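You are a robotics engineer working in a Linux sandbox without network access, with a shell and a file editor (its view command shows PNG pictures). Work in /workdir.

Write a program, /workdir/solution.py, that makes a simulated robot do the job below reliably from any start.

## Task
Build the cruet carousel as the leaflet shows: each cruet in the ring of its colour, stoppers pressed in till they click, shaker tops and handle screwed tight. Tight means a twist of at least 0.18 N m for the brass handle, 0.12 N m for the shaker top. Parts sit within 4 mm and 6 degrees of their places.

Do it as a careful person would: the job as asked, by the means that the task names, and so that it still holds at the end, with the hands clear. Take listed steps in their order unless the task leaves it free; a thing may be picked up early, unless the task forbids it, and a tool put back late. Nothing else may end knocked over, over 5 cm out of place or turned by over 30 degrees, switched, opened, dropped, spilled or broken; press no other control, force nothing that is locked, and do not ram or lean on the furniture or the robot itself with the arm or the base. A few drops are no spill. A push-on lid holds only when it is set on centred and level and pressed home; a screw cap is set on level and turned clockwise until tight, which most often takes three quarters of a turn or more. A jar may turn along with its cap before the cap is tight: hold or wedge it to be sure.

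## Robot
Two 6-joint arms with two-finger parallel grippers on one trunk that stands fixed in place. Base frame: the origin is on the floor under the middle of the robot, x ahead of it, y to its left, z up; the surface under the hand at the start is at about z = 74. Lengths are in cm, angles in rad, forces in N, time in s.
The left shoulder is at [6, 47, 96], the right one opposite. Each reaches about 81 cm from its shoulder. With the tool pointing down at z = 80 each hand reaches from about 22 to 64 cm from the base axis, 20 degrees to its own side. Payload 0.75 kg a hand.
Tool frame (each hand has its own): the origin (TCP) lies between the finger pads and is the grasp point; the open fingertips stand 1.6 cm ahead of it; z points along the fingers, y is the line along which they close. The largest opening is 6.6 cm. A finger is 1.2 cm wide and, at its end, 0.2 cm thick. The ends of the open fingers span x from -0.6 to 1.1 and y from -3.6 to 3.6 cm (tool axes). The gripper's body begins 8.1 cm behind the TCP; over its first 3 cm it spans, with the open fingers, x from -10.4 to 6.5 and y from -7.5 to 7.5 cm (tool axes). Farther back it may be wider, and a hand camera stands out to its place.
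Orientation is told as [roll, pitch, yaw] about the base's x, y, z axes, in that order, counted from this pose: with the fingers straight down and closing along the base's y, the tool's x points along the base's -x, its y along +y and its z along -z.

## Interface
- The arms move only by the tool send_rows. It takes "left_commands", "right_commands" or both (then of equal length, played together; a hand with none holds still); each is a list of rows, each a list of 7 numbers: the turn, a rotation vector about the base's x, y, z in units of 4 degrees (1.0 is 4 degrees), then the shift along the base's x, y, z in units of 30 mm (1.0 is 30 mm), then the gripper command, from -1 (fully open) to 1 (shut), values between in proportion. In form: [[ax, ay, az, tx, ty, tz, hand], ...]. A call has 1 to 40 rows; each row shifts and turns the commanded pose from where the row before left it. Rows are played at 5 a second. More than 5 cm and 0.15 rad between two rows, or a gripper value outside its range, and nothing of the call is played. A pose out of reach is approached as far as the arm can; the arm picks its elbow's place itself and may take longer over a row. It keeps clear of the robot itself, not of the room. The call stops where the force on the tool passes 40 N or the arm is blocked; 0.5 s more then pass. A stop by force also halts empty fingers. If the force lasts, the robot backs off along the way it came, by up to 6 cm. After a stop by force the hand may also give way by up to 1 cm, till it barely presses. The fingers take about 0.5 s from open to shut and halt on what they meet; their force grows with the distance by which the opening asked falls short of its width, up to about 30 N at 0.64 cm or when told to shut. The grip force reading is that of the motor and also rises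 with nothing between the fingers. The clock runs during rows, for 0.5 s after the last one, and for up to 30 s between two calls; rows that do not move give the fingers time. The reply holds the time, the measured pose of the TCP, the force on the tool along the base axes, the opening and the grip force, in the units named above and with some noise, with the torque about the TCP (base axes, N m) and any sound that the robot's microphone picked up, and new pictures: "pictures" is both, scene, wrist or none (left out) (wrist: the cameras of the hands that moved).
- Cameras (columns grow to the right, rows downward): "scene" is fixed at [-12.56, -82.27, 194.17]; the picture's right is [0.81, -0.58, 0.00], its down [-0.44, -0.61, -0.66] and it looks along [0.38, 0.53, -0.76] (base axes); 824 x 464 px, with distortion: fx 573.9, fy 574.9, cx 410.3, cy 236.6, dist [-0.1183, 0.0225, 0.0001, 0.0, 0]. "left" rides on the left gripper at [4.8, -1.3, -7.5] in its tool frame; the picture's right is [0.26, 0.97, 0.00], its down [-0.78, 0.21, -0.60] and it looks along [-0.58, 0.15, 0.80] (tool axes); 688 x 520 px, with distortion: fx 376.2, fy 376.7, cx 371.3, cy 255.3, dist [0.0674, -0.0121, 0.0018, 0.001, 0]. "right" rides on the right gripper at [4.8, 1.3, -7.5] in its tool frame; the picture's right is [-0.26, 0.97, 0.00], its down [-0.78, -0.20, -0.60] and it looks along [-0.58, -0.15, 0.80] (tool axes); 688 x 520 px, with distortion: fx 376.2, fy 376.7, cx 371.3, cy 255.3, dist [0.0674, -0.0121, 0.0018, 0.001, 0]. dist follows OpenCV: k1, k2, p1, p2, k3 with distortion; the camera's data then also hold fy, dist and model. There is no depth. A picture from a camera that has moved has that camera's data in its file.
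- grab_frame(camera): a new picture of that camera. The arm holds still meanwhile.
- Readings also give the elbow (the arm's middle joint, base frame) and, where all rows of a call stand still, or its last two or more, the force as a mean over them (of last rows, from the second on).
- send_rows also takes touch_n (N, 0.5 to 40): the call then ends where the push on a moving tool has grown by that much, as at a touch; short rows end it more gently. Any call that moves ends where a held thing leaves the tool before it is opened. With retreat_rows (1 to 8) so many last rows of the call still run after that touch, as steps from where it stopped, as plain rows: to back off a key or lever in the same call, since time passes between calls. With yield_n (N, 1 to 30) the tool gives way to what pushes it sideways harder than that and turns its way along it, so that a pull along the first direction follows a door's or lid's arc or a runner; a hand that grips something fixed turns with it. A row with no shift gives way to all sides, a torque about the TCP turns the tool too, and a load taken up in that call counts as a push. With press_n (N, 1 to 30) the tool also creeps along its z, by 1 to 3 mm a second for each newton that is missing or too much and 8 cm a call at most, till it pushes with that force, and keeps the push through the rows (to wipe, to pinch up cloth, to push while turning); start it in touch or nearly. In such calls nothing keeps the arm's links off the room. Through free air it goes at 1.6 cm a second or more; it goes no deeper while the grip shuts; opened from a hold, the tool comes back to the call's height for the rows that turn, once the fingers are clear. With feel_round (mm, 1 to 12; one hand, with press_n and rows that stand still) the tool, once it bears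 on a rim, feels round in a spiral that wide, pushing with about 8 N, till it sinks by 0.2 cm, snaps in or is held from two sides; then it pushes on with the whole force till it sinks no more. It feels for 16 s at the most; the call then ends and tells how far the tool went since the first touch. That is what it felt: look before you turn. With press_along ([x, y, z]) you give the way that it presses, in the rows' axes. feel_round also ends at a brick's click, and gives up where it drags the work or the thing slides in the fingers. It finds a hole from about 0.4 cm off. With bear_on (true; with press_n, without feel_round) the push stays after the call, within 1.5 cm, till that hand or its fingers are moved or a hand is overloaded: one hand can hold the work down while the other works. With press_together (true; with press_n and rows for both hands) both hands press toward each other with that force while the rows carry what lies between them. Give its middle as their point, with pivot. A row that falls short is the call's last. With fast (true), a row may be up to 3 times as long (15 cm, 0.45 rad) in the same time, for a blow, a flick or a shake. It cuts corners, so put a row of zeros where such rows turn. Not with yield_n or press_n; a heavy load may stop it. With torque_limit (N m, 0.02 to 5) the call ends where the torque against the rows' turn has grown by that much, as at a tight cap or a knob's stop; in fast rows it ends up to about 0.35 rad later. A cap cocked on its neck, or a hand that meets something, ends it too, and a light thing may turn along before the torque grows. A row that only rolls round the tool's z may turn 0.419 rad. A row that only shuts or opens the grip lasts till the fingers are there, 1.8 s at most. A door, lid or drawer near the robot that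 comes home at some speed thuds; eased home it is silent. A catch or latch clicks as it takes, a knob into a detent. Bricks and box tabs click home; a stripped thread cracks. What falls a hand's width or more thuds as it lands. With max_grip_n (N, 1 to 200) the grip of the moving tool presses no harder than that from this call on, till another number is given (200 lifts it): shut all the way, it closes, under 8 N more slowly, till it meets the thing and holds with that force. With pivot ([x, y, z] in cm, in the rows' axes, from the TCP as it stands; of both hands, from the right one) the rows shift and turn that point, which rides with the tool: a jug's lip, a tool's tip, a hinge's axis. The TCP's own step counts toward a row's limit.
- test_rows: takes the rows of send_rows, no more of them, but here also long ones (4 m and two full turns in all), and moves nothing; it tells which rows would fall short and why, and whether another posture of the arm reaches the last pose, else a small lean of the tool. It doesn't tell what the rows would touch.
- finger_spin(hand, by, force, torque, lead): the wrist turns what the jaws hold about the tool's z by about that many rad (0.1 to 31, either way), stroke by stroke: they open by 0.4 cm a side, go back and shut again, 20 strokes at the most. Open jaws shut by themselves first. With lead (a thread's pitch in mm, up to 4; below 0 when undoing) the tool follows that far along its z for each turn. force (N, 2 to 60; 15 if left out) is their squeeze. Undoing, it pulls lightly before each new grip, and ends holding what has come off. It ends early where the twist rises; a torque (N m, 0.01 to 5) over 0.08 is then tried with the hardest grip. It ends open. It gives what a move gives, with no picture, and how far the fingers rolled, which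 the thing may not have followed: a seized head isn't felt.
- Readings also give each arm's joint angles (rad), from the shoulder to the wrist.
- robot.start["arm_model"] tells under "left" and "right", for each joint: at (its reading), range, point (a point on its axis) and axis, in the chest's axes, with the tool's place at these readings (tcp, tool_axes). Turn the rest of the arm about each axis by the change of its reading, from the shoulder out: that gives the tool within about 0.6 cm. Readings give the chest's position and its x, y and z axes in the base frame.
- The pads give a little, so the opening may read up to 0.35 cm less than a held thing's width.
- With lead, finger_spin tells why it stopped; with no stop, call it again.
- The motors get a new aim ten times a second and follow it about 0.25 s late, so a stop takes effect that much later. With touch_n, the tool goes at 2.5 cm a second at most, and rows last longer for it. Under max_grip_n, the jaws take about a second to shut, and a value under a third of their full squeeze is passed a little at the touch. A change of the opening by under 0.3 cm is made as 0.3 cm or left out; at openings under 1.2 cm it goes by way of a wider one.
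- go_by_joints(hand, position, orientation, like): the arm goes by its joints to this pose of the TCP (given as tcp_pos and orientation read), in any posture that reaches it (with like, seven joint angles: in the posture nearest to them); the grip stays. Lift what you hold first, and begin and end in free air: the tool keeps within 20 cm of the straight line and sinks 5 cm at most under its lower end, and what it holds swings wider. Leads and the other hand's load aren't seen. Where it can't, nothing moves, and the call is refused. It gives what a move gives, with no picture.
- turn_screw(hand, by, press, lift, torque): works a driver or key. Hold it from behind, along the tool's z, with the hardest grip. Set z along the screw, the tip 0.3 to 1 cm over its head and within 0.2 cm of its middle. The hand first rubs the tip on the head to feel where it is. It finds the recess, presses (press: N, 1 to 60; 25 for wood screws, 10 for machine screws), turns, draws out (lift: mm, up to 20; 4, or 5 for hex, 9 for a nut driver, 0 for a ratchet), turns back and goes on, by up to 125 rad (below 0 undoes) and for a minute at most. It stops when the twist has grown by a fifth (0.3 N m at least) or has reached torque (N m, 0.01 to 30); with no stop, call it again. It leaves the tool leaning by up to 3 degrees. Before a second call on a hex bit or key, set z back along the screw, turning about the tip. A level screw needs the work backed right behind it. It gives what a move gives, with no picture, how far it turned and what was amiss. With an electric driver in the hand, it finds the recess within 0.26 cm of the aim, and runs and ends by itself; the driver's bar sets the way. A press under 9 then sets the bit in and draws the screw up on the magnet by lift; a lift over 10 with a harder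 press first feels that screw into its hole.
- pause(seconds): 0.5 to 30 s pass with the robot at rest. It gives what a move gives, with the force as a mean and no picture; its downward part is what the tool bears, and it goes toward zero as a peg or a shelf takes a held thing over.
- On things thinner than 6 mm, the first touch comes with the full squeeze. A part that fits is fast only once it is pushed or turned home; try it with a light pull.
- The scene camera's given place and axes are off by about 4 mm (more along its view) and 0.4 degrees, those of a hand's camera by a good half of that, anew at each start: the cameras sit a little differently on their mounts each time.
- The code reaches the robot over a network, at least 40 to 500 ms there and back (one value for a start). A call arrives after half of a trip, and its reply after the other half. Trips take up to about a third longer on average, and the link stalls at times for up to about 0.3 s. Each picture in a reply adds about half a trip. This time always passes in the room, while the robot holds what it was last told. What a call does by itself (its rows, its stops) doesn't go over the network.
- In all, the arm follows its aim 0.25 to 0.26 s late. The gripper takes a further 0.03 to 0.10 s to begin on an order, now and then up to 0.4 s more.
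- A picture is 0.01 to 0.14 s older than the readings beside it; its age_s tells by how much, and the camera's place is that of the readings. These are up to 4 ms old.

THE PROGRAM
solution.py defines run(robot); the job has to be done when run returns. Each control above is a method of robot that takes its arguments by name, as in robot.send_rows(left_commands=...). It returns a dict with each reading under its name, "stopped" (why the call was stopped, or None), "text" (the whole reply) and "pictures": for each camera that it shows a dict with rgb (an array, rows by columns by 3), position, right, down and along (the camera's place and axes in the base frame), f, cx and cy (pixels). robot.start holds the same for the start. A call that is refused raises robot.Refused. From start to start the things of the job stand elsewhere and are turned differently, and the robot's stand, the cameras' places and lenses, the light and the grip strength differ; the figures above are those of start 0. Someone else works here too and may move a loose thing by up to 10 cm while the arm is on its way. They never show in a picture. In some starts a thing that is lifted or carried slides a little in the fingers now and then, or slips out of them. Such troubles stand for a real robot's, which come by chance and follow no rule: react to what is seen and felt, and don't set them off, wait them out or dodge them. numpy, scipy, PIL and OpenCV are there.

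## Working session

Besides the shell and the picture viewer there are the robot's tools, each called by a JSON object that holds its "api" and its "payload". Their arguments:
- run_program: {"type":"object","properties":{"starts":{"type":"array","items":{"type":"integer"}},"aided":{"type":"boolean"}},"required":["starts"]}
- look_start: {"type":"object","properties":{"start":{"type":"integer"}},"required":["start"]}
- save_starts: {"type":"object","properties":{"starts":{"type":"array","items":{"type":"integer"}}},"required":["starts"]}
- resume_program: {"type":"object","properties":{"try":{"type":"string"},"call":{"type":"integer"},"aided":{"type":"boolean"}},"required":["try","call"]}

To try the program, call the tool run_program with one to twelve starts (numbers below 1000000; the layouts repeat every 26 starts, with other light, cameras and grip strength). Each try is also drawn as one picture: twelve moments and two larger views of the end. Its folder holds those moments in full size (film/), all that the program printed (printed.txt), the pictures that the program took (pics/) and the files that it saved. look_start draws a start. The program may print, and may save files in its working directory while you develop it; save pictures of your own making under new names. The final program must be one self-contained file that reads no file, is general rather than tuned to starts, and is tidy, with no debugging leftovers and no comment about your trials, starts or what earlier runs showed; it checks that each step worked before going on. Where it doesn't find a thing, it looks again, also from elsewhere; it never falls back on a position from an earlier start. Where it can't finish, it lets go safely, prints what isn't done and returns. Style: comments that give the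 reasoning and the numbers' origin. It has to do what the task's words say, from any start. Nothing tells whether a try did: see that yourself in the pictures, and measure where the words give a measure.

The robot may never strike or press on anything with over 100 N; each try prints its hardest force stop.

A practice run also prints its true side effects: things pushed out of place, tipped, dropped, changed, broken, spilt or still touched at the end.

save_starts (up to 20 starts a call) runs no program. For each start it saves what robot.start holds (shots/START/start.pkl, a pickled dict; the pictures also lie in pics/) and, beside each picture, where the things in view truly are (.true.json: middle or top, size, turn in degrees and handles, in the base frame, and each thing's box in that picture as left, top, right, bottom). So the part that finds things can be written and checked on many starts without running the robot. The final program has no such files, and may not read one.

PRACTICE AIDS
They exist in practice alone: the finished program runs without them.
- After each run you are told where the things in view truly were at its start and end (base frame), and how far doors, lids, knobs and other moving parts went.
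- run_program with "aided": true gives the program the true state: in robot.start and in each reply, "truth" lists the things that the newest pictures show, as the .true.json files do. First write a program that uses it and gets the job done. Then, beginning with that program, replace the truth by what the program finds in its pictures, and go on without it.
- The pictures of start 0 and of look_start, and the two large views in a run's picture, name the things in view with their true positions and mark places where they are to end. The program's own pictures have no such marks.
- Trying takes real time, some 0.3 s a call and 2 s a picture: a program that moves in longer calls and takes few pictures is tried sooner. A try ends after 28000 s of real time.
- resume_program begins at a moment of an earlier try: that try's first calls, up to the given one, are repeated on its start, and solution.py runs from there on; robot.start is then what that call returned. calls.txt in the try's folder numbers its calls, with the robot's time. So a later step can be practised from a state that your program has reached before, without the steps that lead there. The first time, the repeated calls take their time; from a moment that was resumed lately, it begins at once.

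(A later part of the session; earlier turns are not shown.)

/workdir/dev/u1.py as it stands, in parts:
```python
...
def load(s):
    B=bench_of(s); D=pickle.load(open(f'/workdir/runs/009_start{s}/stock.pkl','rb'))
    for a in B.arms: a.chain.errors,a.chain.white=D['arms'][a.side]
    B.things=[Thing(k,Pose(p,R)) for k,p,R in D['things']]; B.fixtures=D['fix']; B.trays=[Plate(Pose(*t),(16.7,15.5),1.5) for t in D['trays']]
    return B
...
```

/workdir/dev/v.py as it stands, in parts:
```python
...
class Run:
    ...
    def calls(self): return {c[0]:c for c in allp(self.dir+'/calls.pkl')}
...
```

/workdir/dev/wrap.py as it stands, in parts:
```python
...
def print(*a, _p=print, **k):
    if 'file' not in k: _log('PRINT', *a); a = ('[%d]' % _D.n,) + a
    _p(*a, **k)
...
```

```bash
cd /workdir; cat src/j_scout.py; sed -n 120,230p src/f_find.py
```

```text
# Where the left camera looks (x, y on the table), from how far, and the hand's yaw and lean; the right
# one does the mirror image. Each place shows from several sides, and the wrist's postures differ
# enough to tell the joints' errors apart.
SURVEY = [(40, 46, 30, 0.0, -0.1), (57, 47, 31, 0.4, 0.15), (53, 33, 31, 0.9, 0.35), (37, 24, 28, 0.5, -0.2),
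          (63, 27, 33, -0.2, 0.25), (36, 36, 28, -0.6, -0.25), (46, 28, 29, -1.0, 0.0), (52, 18, 31, -1.5, 0.35),
          (64, 6, 42, -0.5, 0.6), (49, 4, 31, -0.8, 0.25), (36, 6, 31, -1.1, 0.1), (58, 14, 36, 0.0, 0.4)]
AREA = np.array([[18.0, -68.0], [84.0, 66.0]])  # all of the table that the hands can work on
DECKS = {"foot": 1.55, "cage": 1.0, "platter": 1.0}  # the discs, and how thick they are
# Shares of a part's edges that show. One that is there shows at least a quarter; in a wide search, chance
# gives up to a third, and never close to a half.
SEEN, LIKELY, SURE = 0.25, 0.35, 0.45


class Scout:
    """Finds the parts, and what else stands on the table."""

    def __init__(self, bench):
        self.bench = bench
        self.lost_at = None  # where a part went missing last
        self.looks = 0

    def survey(self):
        """Pictures of the whole table. The hands go through their stations in opposite order, so they never meet."""
        arms, views = self.bench.arms, []
        for stations in zip(SURVEY, SURVEY[::-1]):
            rows = {}
            for arm, (x, y, distance, yaw, lean) in zip(arms, stations):
                goal = arm.facing(np.array([x, arm.sign * y, TABLE]), distance, arm.sign * yaw, lean)
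                rows[arm] = arm.rows_for(arm.path_through([arm.must_reach(goal)], 4.5))
            stopped = self.bench.link.send(rows)
            if stopped:
                raise Trouble(stopped)
            views += [arm.look() for arm in arms]
        return views

    def take_stock(self):
        """Calibrates the arms and notes what is on the table."""
        bench, chains, views = self.bench, [arm.chain for arm in self.bench.arms], self.survey()
        bench.forget()
        for chain in chains:
            pixels = [view.smooth[::6, ::6].reshape(-1, 3) for view in views if view.chain is chain]
            chain.white = np.percentile(np.concatenate(pixels), 98, axis=0)
        tracks = feature_tracks(views)
        calibrate(views, chains, tracks)
        self.find_decks(views, chains, tracks)
        self.find_trays(Chart(views, *AREA, 0.2))
        self.find_bystanders(tracks[4])
        for tray in bench.trays:  # now that it is known where they are, their corners get a look from above
            views = views + self.views_around(tray.pose.p, [(-10, 8), (11, 9), (11, -9), (-10, -8)], 31.0)
        # The cruets and the collar show sharp edges at several heights, which give the calibration its last millimetre.
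        decks, chart = list(bench.things), self.chart_of_table(views)
        for kind in (*CRUETS, "collar"):
            self.spot(chart, kind, 1)
        calibrate(views, chains, tracks, [thing for thing in bench.things if thing.upright()], 4)
        bench.things, chart = decks, self.chart_of_table(views)
        # Those that are hardest to mistake go first, and bar their places to the others.
        for kind in (*CRUETS, "handle", "lid", "top", "collar", "stopper", "ball"):
            self.spot(chart, kind, COUNTS[kind])

    def find_deck(self, chart, kind, level):
        """Finds a disc while heights are unsure by a centimetre, as they are if the stand slopes by a degree."""
        things, free, shares = self.bench.things, self.free(chart, 5.0), {}
        for off in (0.0, -0.7, 0.7):
            for trial in candidates(chart, kind, Pose(UP * (level + off)), free, 1 if off else 2):
                scan([trial], np.outer(np.arange(-0.6, 0.6, 0.05), [0, 0, 1, 0, 0, 0]), chart.views, things)
                shares.update(fit([([trial], (0.5, 0.5, 0.3, 0.02, 0.02, 0.05))], chart.views, things, (6, 4, 3)))
        if not shares:
            raise Trouble("the %s was not found" % kind)
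        return max(shares, key=shares.get)

    def find_decks(self, views, chains, tracks):
        """Finds the discs, and by them the table's height and slope, of which the features tell nothing."""
        things, chart, rises = self.bench.things, Chart(views, *AREA, 0.15), []
        for kind, level in zip(DECKS, (TABLE, TRAY, TRAY)):
            things.append(self.find_deck(chart, kind, level))
            rises.append(level - things[-1].pose.p[2])
        for thing, rise in zip(things, rises):
            thing.pose = Pose(thing.pose.p + UP * rise, turn(UP * thing.pose.yaw()))
        tracks[4][:, 2] += np.median(rises)
        for chain in chains:
            chain.errors[14] += np.median(rises)
        for _ in range(6):  # edges draw the solution along by only a few pixels at a time
            before = np.array([thing.pose.p for thing in things])
            calibrate(views, chains, tracks, things, 5)
            if np.abs([thing.pose.p for thing in things] - before).max() < 0.02:
                break

    def find_trays(self, chart):
        """The trays lie to the left and the right, the strip that holds the balls in the left one."""
        bench, points = self.bench, chart.points(0.0)
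        for sign in (1.0, -1.0):
            score, tray = find_plate(chart, (16.7, 15.5), 1.5, 75.2, sign * points[..., 1] > 12.0)
            if score < 0.3:
                raise Trouble("the trays were not found")
            bench.trays.append(tray)
            floor = np.array([(x, y, 0.0) for x in np.linspace(-14, 14, 8) for y in np.linspace(-13, 13, 8)])
            bench.add_fixtures(tray.pose.apply(floor), 3.0, TRAY)
            bench.add_fixtures(tray.border(0.4, 0.25)[0], 0.35, 75.25)  # the walls are 4 mm thick
        score, strip = find_plate(chart, (1.6, 13.5), 0.0, 75.05, bench.trays[0].outside(points) < 0)
        if score > 0.5:
            bench.add_fixtures(strip.pose.apply(np.outer(np.linspace(-12.3, 12.3, 25), [0, 1, 0])), 1.65, 75.05)

    def find_bystanders(self, points):
        """Makes obstacles of the leaflet and whatever else carries clusters of features above the table."""
        bench = self.bench
        strange = (points[:, 2] > 76.0) & (points[:, 0] > 30.0) & (points[:, 0] < 95.0)
        for tray in bench.trays:
            strange &= tray.outside(points) > 1.0
        for thing in bench.things:
            strange &= thing.away(points) > thing.radius + 2.0
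        points = points[strange]
        points = points[cKDTree(points).query_ball_point(points, 2.5, return_length=True) >= 5]
        points = points[np.argsort(-points[:, 2])]
        points = points[np.unique(np.round(points[:, :2] / 2.0), axis=0, return_index=True)[1]]
        bench.add_fixtures(points, 2.0, points[:, 2] + 1.5)

    def free(self, chart, radius, *left_out):
        """The chart's places at which a part of this radius would not overlap a known one."""
        free = np.ones((len(chart.xs), len(chart.ys)), bool)
        for thing in self.bench.things:
            if thing not in left_out:
                x, y, _ = thing.middle()
                free &= np.hypot(chart.xs[:, None] - x, chart.ys - y) > thing.radius + radius - 0.6
        return free

    def grounds(self, chart, radius, on_decks):
        """The levels that a part may rest on, the likeliest first, each with its free places."""
        points, free = chart.points(0.0), self.free(chart, radius)
        outside = np.min([tray.outside(points) for tray in self.bench.trays], axis=0)
        grounds = [(TRAY, free & (outside < 0.5 - radius)), (TABLE, free & (outside > radius - 0.5))]
        discs = [thing for thing in self.bench.things if thing.kind in DECKS]
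        for disc in discs if on_decks else ():
            places = self.free(chart, radius, *discs) & (disc.away(points) < disc.radius)
            grounds.append((disc.pose.p[2] + DECKS[disc.kind], places))
        return [(level, places) for level, places in grounds if places.any()]

    def looks_right(self, thing, views):
        """Whether a thing has its kind's colour, and, if it is a cruet, not rather that of another."""
        if thing.kind not in COLOURS:
            return True
        colours = thing.colours(views, self.bench.things)
        kinds = CRUETS if thing.kind in CRUETS else [thing.kind]
        gaps = {kind: colour_gap(colours, kind) for kind in kinds if len(colours)}
        return bool(gaps) and gaps[thing.kind] == min(gaps.values()) < 0.6

    def examine(self, thing, views):
        """Fits a thing to the views, and also the other way round, which often looks much the same: (share, thing)."""
        things, standing = self.bench.things, thing.upright() or thing.inverted()

        def share_of(trial):
            reaches = (4, 2, 2) if standing else (8, 5, 3, 2, 2)  # a lying one's yaw is known to 8 degrees only
            return fit([([trial], (0.2, 0.2, 0, 0, 0, 0.2))], views, things, reaches)[trial]

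        trials = [(share_of(thing), thing)]
        if trials[0][0] > SEEN and rests(thing.kind)[-1].tilt() > 3.0:
            for R in (np.eye(3), turn(math.pi * (X_AXIS if standing else UP))):
                trial = Thing(thing.kind, Pose(thing.middle() - R @ thing.middle(), R) @ thing.pose)
                scan([trial], shift_grid(X_AXIS, Y_AXIS, 0.5, 0.08), views, things)
                trials.append((share_of(trial), trial))
        return max(trials, key=lambda trial: trial[0])

    def spot(self, chart, kind, count, on_decks=False, least=LIKELY):
        """Adds up to count things of a kind that the chart shows and that are not yet known; returns them."""
        bench, shares = self.bench, {}
        radius = KINDS[kind][0][0].radius
        for rest, (level, free) in itertools.product(rests(kind), self.grounds(chart, radius, on_decks)):
            for thing in candidates(chart, kind, rest.shifted(UP * level), free, count + 3):
                share, thing = self.examine(thing, chart.views)
                rivals = [t for t in shares if t.away(thing.middle()) < 1.5 * radius]
                # A scrap of edge proves nothing: a single view of the smallest part has some 25 points.
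                if (share > max([least] + [shares[t] for t in rivals]) and self.looks_right(thing, chart.views)
                        and sum(len(thing.outline(view, bench.things)[0]) for view in chart.views) > 20):
                    shares = {**{t: s for t, s in shares.items() if t not in rivals}, thing: share}
            if sum(share > SURE for share in shares.values()) >= count:
                break
        found = sorted(shares, key=shares.get, reverse=True)[:count]
        bench.things += found
        return found

    def chart_of_table(self, views):
        middles = np.array([tray.pose.p[:2] for tray in self.bench.trays])
        return Chart(views, middles.min(axis=0) - 24.0, middles.max(axis=0) + 22.0)

    def views_around(self, point, offsets, distance=28.0):
        """Pictures from above of the places at these offsets from a point.

        The yaw goes on by the golden section from picture to picture, so a second look never repeats the first.
        """
        views = []
        for x, y in offsets:
            place = np.array([point[0] + x, point[1] + y, TRAY])
            views += self.bench.view_of(place, distance, 1.3 * (self.looks * 0.382 % 1 - 0.5))
            self.looks += 1
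        return views

    def searches(self, near):
        """Charts from new pictures: of the surroundings of a place, if one is given, then of the whole table."""
        views = []
        if near is not None:
            views += self.views_around(near, [(4, 0), (-4, 6), (-4, -6), (-9, 0)])
            yield Chart(views, near[:2] - 16.0, near[:2] + 16.0)
        left, right = (tray.pose.p for tray in self.bench.trays)
        for middle in (left, (left + right) / 2, right):
            views += self.views_around(middle, [(7, 8), (-13, 8), (-4, 0), (-13, -8), (7, -8)])
        yield self.chart_of_table(views)

    def miss(self, thing):
        self.bench.things.remove(thing)
        self.lost_at = thing.middle()

    def find(self, kinds):
        """Searches for one more part for each entry of a list of kinds."""
        for chart in self.searches(self.lost_at) if kinds else ():
            kinds = [kind for kind in kinds if not self.spot(chart, kind, 1, on_decks=True)]
            if not kinds:
                return
        for kind in kinds:  # in dim light a dark cruet shows few edges, but its size and colour leave little doubt
            if kind in CRUETS:
                self.spot(chart, kind, 1, on_decks=True, least=SEEN)
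                total[:, part[0], part[1]] += weight * np.array([spots, np.ones_like(spots)])
        return total[0] / (total[1] + 0.15)

    def peaks(self, score, count):
        """The cells of the highest scores that lie at least 1.2 cm apart."""
        cells, score, n = [], score.copy(), int(1.2 / self.cell)
        for _ in range(count):
            i, j = np.unravel_index(score.argmax(), score.shape)
            cells.append((i, j))
            score[max(i - n, 0):i + n + 1, max(j - n, 0):j + n + 1] = -1
        return cells


# The circles (radius, height) by which each kind is first spotted from above.
MARKS = {
    "foot": [(5.32, 1.55), (3.89, 1.55), (8.5, 1.0)],
    "cage": [(6.1, 1.0), (0.65, 1.87)],
    "platter": [(9.8, 0.95), (1.69, 3.22)],
    "collar": [(1.4, 0.8), (0.5, 0.8)],
    "handle": [(0.78, 6.33), (1.27, 5.81)],
    "pepper": [(1.4, 6.0), (1.03, 6.0)],
    "salt": [(1.4, 6.0), (1.03, 6.0)],
    "chilli": [(2.0, 4.8), (1.64, 4.8)],
    "vinegar": [(1.08, 7.62), (0.65, 7.62)],
    "soy": [(1.08, 7.62), (0.65, 7.62)],
    "lid": [(2.0, 0.98)],
    "stopper": [(0.8, 2.58), (1.1, 2.0)],
    "top": [(1.66, 1.56)],
}


def rests(kind):
    """The poses in which a part can rest on level ground at height zero, the upright one first."""
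    shape = KINDS[kind][0][0]
    poses = [Pose(np.zeros(3))]
    if kind not in ("foot", "cage", "platter", "ball"):
        section = np.r_[shape.section, shape.section * [-1, 1]]
        corners = section[ConvexHull(section).vertices]
        centre = np.array([0.0, shape.surface()[0][:, 2].mean()])
        for a, b in zip(corners, np.roll(corners, -1, axis=0)):
            nr, nz = unit((b - a)[::-1] * [1.0, -1.0])
            length = np.linalg.norm(b - a)
            if nr > 0.1 and length > 1.0 and 0.15 < (centre - a) @ (b - a) / length ** 2 < 0.85:
                poses.append(Pose(UP * (a @ [nr, nz]), turn([0.0, math.atan2(nr, -nz), 0.0])))
        if kind not in ("collar", "lid"):  # the collar is the same either way up; the lid can't stand on its knob
            poses.append(Pose(UP * shape.height, turn([0.0, math.pi, 0.0])))
    return poses


def resting(kind, rest, place, yaw):
    """The pose of a part that rests as in rest, turned by yaw, with its middle over a place on the ground."""
    return Pose(place, turn(UP * yaw)) @ rest.shifted(-Thing(kind, rest).middle() * [1, 1, 0])


def matches(chart, thing):
    """For each yaw that matters, how well a thing at its height would show at each place of the chart."""
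    rest = thing.pose
    if thing.kind == "ball":
        yield 0.0, chart.glints(rest.p[2] + 1.5)
    elif thing.upright():
        ring = np.array([heading(a) for a in np.arange(400) * math.pi / 200])
        marks = [(r * ring + UP * (rest.p[2] + z), np.cross(UP, ring)) for r, z in MARKS[thing.kind]]
        yield 0.0, chart.match(*(np.concatenate(part) for part in zip(*marks)))
    else:
        # Its edges as seen from above, as far as they run level, each put on the nearest half centimetre.
        eye = rest.local(thing.middle() + [0.1, 0.1, 60.0])
        points, tangents = thing.pieces[0][0].edges(eye, 0.05)
        points, tangents = rest.apply(points), tangents @ rest.R.T
        keep = (np.abs(tangents[:, 2]) < 0.6) & ~thing.blocks(points, rest.apply(eye))
        points, tangents = points[keep] - thing.middle() * [1, 1, 0], tangents[keep]
        points[:, 2] = np.round(points[:, 2] * 2) / 2
        for yaw in np.arange(1 if thing.inverted() else 24) * math.pi / 12:
            yield yaw, chart.match(points @ turn(UP * yaw).T, tangents @ turn(UP * yaw).T)


def candidates(chart, kind, rest, free, count):
    """Things of a kind, resting in the pose rest, at the likeliest of the chart's free places."""
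    thing = Thing(kind, rest)
    score, best_yaw = np.full(free.shape, -1.0), np.zeros(free.shape)
    for yaw, trial in matches(chart, thing):
        better = free & (trial > score)
        score[better], best_yaw[better] = trial[better], yaw
    things = []
    for i, j in chart.peaks(score, count):
        if score[i, j] > 0.15:
            things.append(Thing(kind, resting(kind, rest, [chart.xs[i], chart.ys[j], 0.0], best_yaw[i, j])))
            if len(thing.pieces) > 1:
                find_spin(things[-1], chart.views)
    return things


def find_spin(thing, views, others=()):
    """Turns the cage or the platter about its axis until its pockets or rings lie on those of the pictures.

    It turns by half their pitch at the most, so each piece keeps its number.
    """
    pitch = 2 * math.pi / (len(thing.pieces) - 1)
    shape, offset = thing.pieces[1]
    spins = np.arange(-0.5, 0.5, 0.01) * pitch
    phi = np.arange(20) * math.pi / 10
    out = np.c_[np.cos(phi), np.sin(phi), 0 * phi]
    centres = np.array([[turn(UP * spin) @ piece[1] for piece in thing.pieces[1:]] for spin in spins])
    total, count = np.zeros(len(spins)), np.zeros(len(spins))
    for view in views:
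        if view.may_show(thing.middle(), thing.size):
            # Inside a pocket or ring the colour is another than just outside.
            inner, outer = (view.project(thing.pose.apply(centres[:, :, None] + out * (shape.radius + d)
                                                          + UP * (shape.height + 1.0) / 2)) for d in (-0.45, 0.45))
            flat = inner.reshape(len(spins), -1, 2).astype(np.float32)
            clear = view.clear_at(flat) * view.clear_at(outer.reshape(flat.shape).astype(np.float32))
            change = np.linalg.norm(view.tones(inner) - view.tones(outer), axis=-1)
```

```bash
cd /workdir/dev; python v.py 4 037.27:268 >/dev/null 2>&1; python - <<'EOF'
import pickle,glob,re
d='/workdir/runs/037_start27'
out=[]
with open(d+'/calls.pkl','rb') as f:
    while True:
        try: out.append(pickle.load(f))
        except EOFError: break
for n,nm,k,r in out:
    if 262<=n<=275:
        T=r.get('truth') or []
        print(n,nm,r['t'],r['left_grip_width'],[t['centre'] for t in T if 'ball' in t['name'] and 'cage' not in t['name']][:2],[l for l in r['text'].splitlines() if l.startswith('heard')])
for n,nm,k,r in out[:60]:
    for t in r.get('truth') or []:
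        if 'tray' in t['name']: tt=t; 
        if 'bearing tray' in t['name']: bt=t
try: print(bt)
except Exception as e: print(e)
import os
print(sorted(os.listdir(d+'/pics'))[-130:])
# too-low grips
import numpy as np
for f in sorted(glob.glob('/workdir/runs/03[2356]*/log.txt')):
    L=open(f).read().splitlines()
    for i,l in enumerate(L):
        if '.shut' in l and '.push' in L[i-1]:
            m=re.search(r'miss \[([^\]]*)\].* z (\S+)',L[i-1]); z=float(m.group(1).split()[2]); g=float(m.group(2))
            m2=re.search(r' z (\S+)$',L[i-2]); second=m2 and abs(float(m2.group(1))-g)<0.6
            dz=z if second else z+5
            if dz<-3: print(f[14:25],L[i-1][:5],'dz %.1f'%dz,'goal z',g,l.split('.shut')[1])
EOF
```

```text
262 send_rows 484.1 1.61 [[29.6, 3.6, 79.2], [36.6, 0.1, 76.6]] []
263 send_rows 485.1 1.64 [[29.5, 3.4, 78.6], [36.7, 0.0, 76.6]] []
264 send_rows 485.8 1.64 [[29.5, 3.4, 78.6], [36.7, 0.0, 76.6]] []
265 send_rows 487.0 1.61 [[29.4, 3.6, 78.8], [36.7, 0.0, 76.6]] []
266 send_rows 488.0 4.03 [[24.2, 19.0, 75.9], [36.7, 0.0, 76.6]] []
267 send_rows 489.4 4.03 [[24.3, 40.7, 75.6], [36.7, 0.0, 76.6]] []Traceback (most recent call last):
  File "<stdin>", line 11, in <module>
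KeyError: 't'
```

```bash
cd /workdir; wc -l src/*; cat src/m_turn.py
```

```text
   166 src/a_kin.py
   153 src/b_view.py
    95 src/c_calib.py
   328 src/d_shape.py
    60 src/e_parts.py
   267 src/f_find.py
   321 src/g_arm.py
   128 src/h_plan.py
   198 src/i_work.py
   221 src/j_scout.py
   214 src/k_carousel.py
   239 src/l_hands.py
   343 src/m_turn.py
   242 src/z_run.py
  2975 total


STEP = 0.07  # rad between the poses of a turning hand; two of them fit into a row


class Stroke:
    """One grip's worth of turning: the hand's opening and pose at its start, and how far round centre it can go."""

    def __init__(self, merit=-math.inf, arm=None, thing=None, opening=None, start=None, centre=None, angle=0.0):
        self.merit, self.arm, self.thing, self.opening = merit, arm, thing, opening
        self.start, self.centre, self.angle = start, centre, angle

    def poses(self):
        angles = np.linspace(0, self.angle, round(abs(self.angle) / STEP) + 1)
        return [swung(self.start, self.centre, angle) for angle in angles]


# A thread runs free, grows stiff over its last 30 degrees or so, and then stops dead.
#   pitch: cm a turn.
#   free: the angle (rad) that surely runs free, a little less than the thread's length gives.
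#   twist: what the task asks for (N m).
#   push: N, downward. It keeps a shaker from spinning along in its ring while the thread runs free.
#   higher: the pads creep down under that push, so they start this much higher (cm).
#   stride: the steps between two readings of the twist, until it grows stiff.
#   early: if it grows stiff before this angle, it has jammed. The handle's six turns are 37.7 rad;
#     a collar that lies off centre on the spindle's shoulder is 0.5 mm higher, and stops it at 36.1.
Thread = collections.namedtuple("Thread", "pitch free twist push higher stride early")
THREADS = {"handle": Thread(0.14, 26.0, 0.18, 2.0, 0.0, 6, 37.1),
           "top": Thread(0.35, 8.4, 0.12, 7.0, 0.45, 3, 0.0)}


class Wrench:
    """Turns a gripped part clockwise and feels when it is tight."""

    FRICTION = 0.035  # what the wrist reads while a thread runs free (N m); a reading scatters by as much
    PROOF = 0.3  # it is tight once a run of readings lies this much, in all, above the twist asked for
    JAMS = 4  # if it stops short so often, the count of its turns is what errs

    def __init__(self, thread, seat):
        self.thread, self.seat = thread, seat
        self.free, self.surplus = thread.free, 0.0
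        self.idle, self.jammed = [0.0] * 3, False  # the readings before it should grow stiff; whether it has

    def runs_free(self):
        return self.seat.turned < self.free

    def felt(self, arm):
        """The twist about the upright, from the last joint alone: the others' friction is far larger."""
        axis = arm.read_pose().R[:, 2]
        return float(np.dot(arm.reading("ft_torque"), axis) / axis[2]) - self.FRICTION

    def descent(self, steps):
        return self.thread.pitch * STEP * steps / (2 * math.pi)

    def note(self, steps):
        self.seat.turned += STEP * steps
        self.seat.proud = max(0.0, self.seat.proud - self.descent(steps))

    def along_thread(self, arm, poses, sense):
        """The poses at the heights that the thread gives, from the hand's on: downward (1) or upward (-1)."""
        height = arm.pose().p[2]
        return [Pose([*pose.p[:2], height - self.descent(sense * k)], pose.R) for k, pose in enumerate(poses)]

    def turn(self, arm, poses):
        """One stroke through these poses. Tightening gets a stroke of its own, for the sake of a fresh grip."""
        if self.runs_free():
            self.run_down(arm, self.along_thread(arm, poses, 1))
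        else:
            self.tighten(arm, self.along_thread(arm, poses, 1))

    def undo(self, arm, poses):
        """One stroke back. The push keeps the foot from turning along."""
        steps = len(poses) - 1
        if not arm.bear(self.along_thread(arm, poses, -1)[steps % 2::2], -UP * 6.0):
            self.note(-steps)
        self.surplus, self.jammed = 0.0, False

    def run_down(self, arm, poses):
        steps = min(len(poses) - 1, math.ceil((self.free - self.seat.turned) / STEP))
        if arm.bear(poses[steps % 2:steps + 1:2], -UP * self.thread.push, torque_limit=0.4):
            steps = int(np.argmin([np.linalg.norm(pose.R - arm.pose().R) for pose in poses]))
            self.free = 0.0  # the rest has to go by feel
        self.note(steps)

    def tighten(self, arm, poses):
        """Turns on by feel, till the part is tight or jams, the poses are used up or the grip has given way."""
        done, steps = 0, 1
        # Fingers that lose their hold on the knurl's flats close a little.
        while steps and self.seat.loose and arm.opening > arm.width - 0.15:
            if arm.bear(poses[done + steps:done:-2][::-1], -UP * self.thread.push):
                return
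            self.note(steps)
            twist = self.felt(arm)
            if self.seat.turned < self.thread.early and self.seat.jams < self.JAMS:
                self.jammed = twist > np.median(self.idle) + 0.2  # the median, as a leaning wrist reads too little
                if self.jammed:
                    return
                self.idle.append(twist)
            if done:  # the first step only takes up the play
                self.surplus = max(0.0, self.surplus + twist - self.thread.twist)
            self.seat.loose = self.surplus < self.PROOF
            done += steps
            steps = min(1 if twist > 0.06 or self.surplus else self.thread.stride, len(poses) - 1 - done)


class Turner(Hands):
    """Work on parts that are mounted: dragging, turning, screwing and pressing."""

    def hover_over(self, arm, thing, poses, opening):
        """Takes a hand to above the first of its poses at a mounted part; returns how far a new look shifts that."""
        before = thing.pose.p
        self.bench.watch(arm, thing.middle(), poses[::8] + poses[-1:])
        arm.ask_opening(opening)
        self.bench.travel(arm, self.over(arm, poses[0]))
        views = self.bench.views(arm)
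        # A hand that holds a shaker hides much of the carousel, and may have drawn the shaker aside.
        if not self.bench.holder:
            self.see_carousel(views)
        seat = self.carousel.seats.get(thing)
        if seat and seat.loose:
            if not (self.carousel.measure(views, thing, seat) and (self.bench.holder or seat.holds(thing))):
                self.carousel.arrange()  # the hand may hide it; if it has gone, the fingers will tell
            thing.pose.p[2] = seat.place(seat.proud)[2]  # the turns made tell this better than the pictures
        return thing.pose.p - before

    def drag(self, place):
        """Slides the bare foot over the table by its spindle."""
        foot = self.carousel.foot
        plan = self.bench.plan(foot, frames_at(place), 6.0)
        if not plan.sound():
            raise Trouble("the foot is out of reach")
        arm, start, end = plan.arm, plan.take @ plan.grip, plan.put @ plan.grip
        shift = self.hover_over(arm, foot, [start, end], plan.opening)
        self.close_on(arm, "foot", start.shifted(shift), 30)
        hold = arm.pose().inverse() @ foot.pose
        way = [arm.chain.true_pose(q) for q in arm.way(arm.joints(), arm.must_reach(end), 0.7)]
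        arm.bear(way, 7.0 * unit(end.p - start.p))  # the foot's friction, by how far the soft arm trails without this
        foot.pose.p = (arm.pose() @ hold).p
        self.carousel.arrange()
        self.let_go(arm)

    def spin_stroke(self, angle, things, spare=0.8):
        """The best grip on one of these things for spinning the rotor by as much of angle as can be."""
        bench, centre, best = self.bench, self.carousel.foot.pose.p, Stroke()
        angles = np.linspace(0, angle, round(abs(angle) / 0.1) + 1)
        for thing in things:
            posts, own, opening = bench.posts(thing), thing.posts(), open_for(thing.kind, spare)
            for lean, arm in itertools.product((0.0, 0.15, 0.3, 0.45, 0.6), bench.arms):
                grip = grip_pose(thing.kind, lean)
                for start in [frame @ grip for frame in frames_at(thing.pose.p)]:
                    poses = list(itertools.takewhile(lambda pose: arm.reach_left(pose.shifted(UP * 4.0)) > 0.3,
                                                     (swung(start, centre, a) for a in angles)))
                    merit = abs(angles[len(poses) - 1]) - 1.5 * lean if poses else -math.inf
                    if merit > best.merit + 0.01 and arm.turns_through(poses):
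                        clear = hand_gap(start, [opening], posts, own)
                        merit += min(0.0, 3.0 * (clear - 0.7))
                        if merit > best.merit and clear > 0.4:
                            best = Stroke(merit, arm, thing, opening, start, centre, angles[len(poses) - 1])
        return best

    def carry(self, stroke, push):
        """Grips a mounted part and takes it through a stroke round the spindle, bearing down on it by push (N)."""
        arm, thing = stroke.arm, stroke.thing
        shift = self.hover_over(arm, thing, stroke.poses(), stroke.opening)
        # A little higher than for lifting: fingertips that bear on the cage would brake it.
        stroke.start, stroke.centre = stroke.start.shifted(shift + UP * 0.1), self.carousel.foot.pose.p
        self.close_on(arm, thing.kind, stroke.start, 30)
        stroke.start.p[2] = arm.pose().p[2]  # a hand that has come down too far must not lift the part
        arm.bear(stroke.poses(), -UP * push)
        self.carousel.arrange(0.0 if thing.kind == "collar" else stroke.angle)  # all else takes the rotor along
        self.let_go(arm)
        self.see_carousel(self.bench.views(arm))

    def spin(self, angle, slack):
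        """Spins the rotor by an angle, give or take slack: by its hub, or by a cruet on it."""
        carousel = self.carousel
        goal = carousel.spin() + angle
        grips = [part for part in carousel.seats if part is carousel.rotor or part.kind in CRUETS]
        for _ in range(5):
            angle = wrap(goal - carousel.spin())
            stroke = self.spin_stroke(angle, grips) if abs(angle) > slack else Stroke()
            if abs(stroke.angle) < 0.2:
                return
            # The hand strays by up to a centimetre on the way round; a push keeps a cruet down in its ring.
            self.carry(stroke, 6.0 if stroke.thing.kind in CRUETS else 0.0)

    def settle(self, cruet):
        """Rights a cruet that leans in its ring: the flat pads set it straight, and a push takes it down."""
        stroke = self.spin_stroke(0.0, [cruet], 1.3)
        if stroke.arm is None:
            raise Trouble("there is no room to right the %s" % cruet.kind)
        self.carry(stroke, 10.0)
        self.carousel.seats[cruet].loose = False

    def screw_stroke(self, thing):
        """The longest clockwise stroke with the least lean."""
        bench, best = self.bench, Stroke()
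        posts, own, opening = bench.posts(thing), thing.posts(), GRIPS[thing.kind][0] + RELEASE
        arms = [arm for arm in bench.arms if arm is not bench.holder]
        for lean, arm in itertools.product((0.0, 0.1, 0.2, 0.3, 0.45, 0.6), arms):
            # It is gripped on the wrist's own axis, which then does nearly all the turning.
            grip = grip_pose(thing.kind, lean, 0.05).shifted(UP * THREADS[thing.kind].higher)
            yaws = arm.bearing(thing.pose.p) - np.arange(-26, 27) * 0.1
            poses = [Pose(thing.pose.p, turn(UP * yaw)) @ grip for yaw in yaws]
            # Over a long turn the wrist drifts by a centimetre, and the elbow must not come straight.
            free = [arm.reach_left(pose.shifted(UP * 2.0)) > 0.9 and arm.joints_for(pose) is not None
                    and hand_gap(pose, [opening], posts, own) > 0.4 for pose in poses]
            for ok, run in itertools.groupby(zip(free, poses), lambda pair: pair[0]):
                run = [pose for _, pose in run]
                angle = 0.1 * (len(run) - 1)
                merit = min(angle, 3.0) + 0.02 * angle - 3.0 * lean + 0.02 * min(arm.reach_left(run[0]), 5.0)
                if ok and angle > 0.45 and merit > best.merit:
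                    best = Stroke(merit, arm, thing, opening, run[0], thing.pose.p, -angle)
        return best

    def side_hold(self, top):
        """The best way for a level hand to hold the shaker under a top that the other reaches: (merit, arm, pose)."""
        bench, shaker, best = self.bench, self.carousel.seats[top].host, (-math.inf, None, None)
        # The fingers lie midway between the ring and the top, their tips 1.1 cm past the shaker's axis.
        R = attitude(0.0, LEVEL)
        grip = Pose(UP * 2.7 - R @ [PAD_X, 0.0, TIP_Z - 1.1], R)
        posts, opening = bench.posts(shaker, top), open_for(shaker.kind, 1.0)
        for arm, frame in itertools.product(bench.arms, frames_at(shaker.pose.p)):
            pose = frame @ grip
            q = arm.joints_for(pose, -1.0)
            if q is not None:
                clear = min(hand_gap(pose.shifted(UP * up), [opening], posts) for up in (0.0, 3.0))
                # Along a radius, the rotor gives way to whichever finger touches first.
                inward = pose.R[:, 2] @ unit((self.carousel.foot.pose.p - shaker.pose.p) * [1, 1, 0])
                # Beyond 56 cm the other hand has to lean, which shortens its strokes.
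                far = max(0.0, bench.other(arm).distance(shaker.pose.p) - 56.0)
                merit = inward + 5.0 * min(clear - 0.4, 0.0) - 0.1 * abs(q[3]) - 0.15 * far
                best = max(best, (merit, arm, pose), key=lambda b: b[0])
        return best

    def present(self, top):
        """Spins the rotor to where one hand can best turn a top, and the other hold its shaker."""
        def merit(angle):
            with self.carousel.spun(angle):
                return self.side_hold(top)[0] - 0.25 * (angle != 0) - 0.02 * abs(angle)

        self.spin(max(np.arange(-12, 12) * math.pi / 12, key=merit), 0.22)

    def hold_shaker(self, top):
        """A shaker would spin in its ring before its top is tight, so one hand holds it from the side."""
        bench, seat = self.bench, self.carousel.seats[top]
        self.present(top)
        merit, arm, pose = self.side_hold(top)
        if merit < -1.0:
            raise Trouble("there is no room to hold the %s shaker" % seat.host.kind)
        bench.park(bench.other(arm))
        arm.ask_opening(open_for(seat.host.kind, 1.0))
        bench.park(arm, -1.0)
        bench.observer = None
        bench.travel(arm, self.over(arm, pose))
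        self.close_on(arm, seat.host.kind, pose, 200)
        arm.relax()
        bench.holder = arm

    def withdraw(self, arm):
        """Takes the level hand away. The other, which works over it, has to leave first."""
        self.bench.park(self.bench.other(arm))
        self.bench.holder = None
        self.let_go(arm)
        self.bench.park(arm)

    def wrench_stroke(self, thing, work, back=0):
        """Grips a part on its thread and lets work(arm, poses) turn it: clockwise, or up to so many steps back."""
        stroke = self.screw_stroke(thing)
        if stroke.arm is None:
            raise Trouble("there is no room to turn the %s" % thing.kind)
        poses = stroke.poses()[back::-1] if back else stroke.poses()
        shift = self.hover_over(stroke.arm, thing, poses, stroke.opening)
        poses = [pose.shifted(shift) for pose in poses]
        self.close_on(stroke.arm, thing.kind, poses[0], 200)
        work(stroke.arm, poses)
        self.let_go(stroke.arm)
        return stroke.arm

    def free_collar(self, handle, wrench):
        """Backs the handle off a collar that it has jammed on, and turns the collar.

        Whether the collar slides to the middle under the handle depends on how it is turned, and
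        repeats every 45 degrees. So it is turned by half of that, and a little more for the play.
        """
        print("Easing the handle, since it has jammed short of its seat.")
        self.carousel.seats[handle].jams += 1
        self.wrench_stroke(handle, wrench.undo, 50)
        stroke = self.spin_stroke(-0.42, [part for part in self.carousel.seats if part.kind == "collar"])
        if stroke.arm is None:
            raise Trouble("there is no room to turn the collar")
        stroke.start = stroke.start.shifted(UP * 0.1)  # well clear of the hub, which is wider
        self.carry(stroke, 0.0)

    def screw(self, thing):
        """Turns a part down its thread, stroke by stroke, till it is tight."""
        bench, seat = self.bench, self.carousel.seats[thing]
        wrench = Wrench(THREADS[thing.kind], seat)
        limit, strokes = seat.turned + 2.5 * wrench.free, 0

        def needs_hold():
            return thing.kind == "top" and not (wrench.runs_free() or bench.holder)

        if thing.kind == "top" and wrench.runs_free():
            self.present(thing)
        while seat.loose:
            strokes += 1
            if seat.turned > limit or strokes > 30:
                raise Trouble("the %s does not get tight" % thing.kind)
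            if needs_hold():
                self.hold_shaker(thing)
            arm = self.wrench_stroke(thing, wrench.turn)
            if wrench.jammed:
                self.free_collar(thing, wrench)
            if needs_hold():  # the rotor drifts by up to a centimetre in a stroke, which the holder has to know
                self.see_carousel(bench.views(arm))
        seat.proud = 0.0
        if bench.holder:
            self.withdraw(bench.holder)

    def press(self, thing):
        """Presses a stopper in with the tips of the shut fingers, harder and harder till it clicks."""
        bench, link, best = self.bench, self.bench.link, (-math.inf, None, None)
        for lean, arm in itertools.product((0.0, 0.15, 0.3, 0.45, 0.6), bench.arms):
            R = attitude(0.0, lean)  # a leaning tip bears on its corner
            grip = Pose(UP * thing.height - R @ [PAD_X + min(3.0 * lean, 0.6), 0.0, TIP_Z], R)
            merit, frame = best_stance(arm, frames_at(thing.pose.p), grip, [0.0], bench.posts(thing), None, 3.0)
            if merit - lean > best[0]:
                best = (merit - lean, arm, frame @ grip)
        _, arm, goal = best
        if arm and not link.clicked:  # it may have clicked as it was set in
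            goal = goal.shifted(self.hover_over(arm, thing, [goal], 4.0))
            arm.shut(30)
            arm.line_up(goal.shifted(UP * 0.4), 0.15)
            for force in (10.0, 15.0, 20.0, 25.0):
                if link.clicked or arm.bear([goal], -UP * force):
                    break
            arm.relax()
            bench.rise(arm)
        if not link.clicked:
            raise Trouble("the stopper has not clicked")
        seat = self.carousel.seats[thing]
        link.clicked, seat.loose, seat.proud = False, False, 0.0
```

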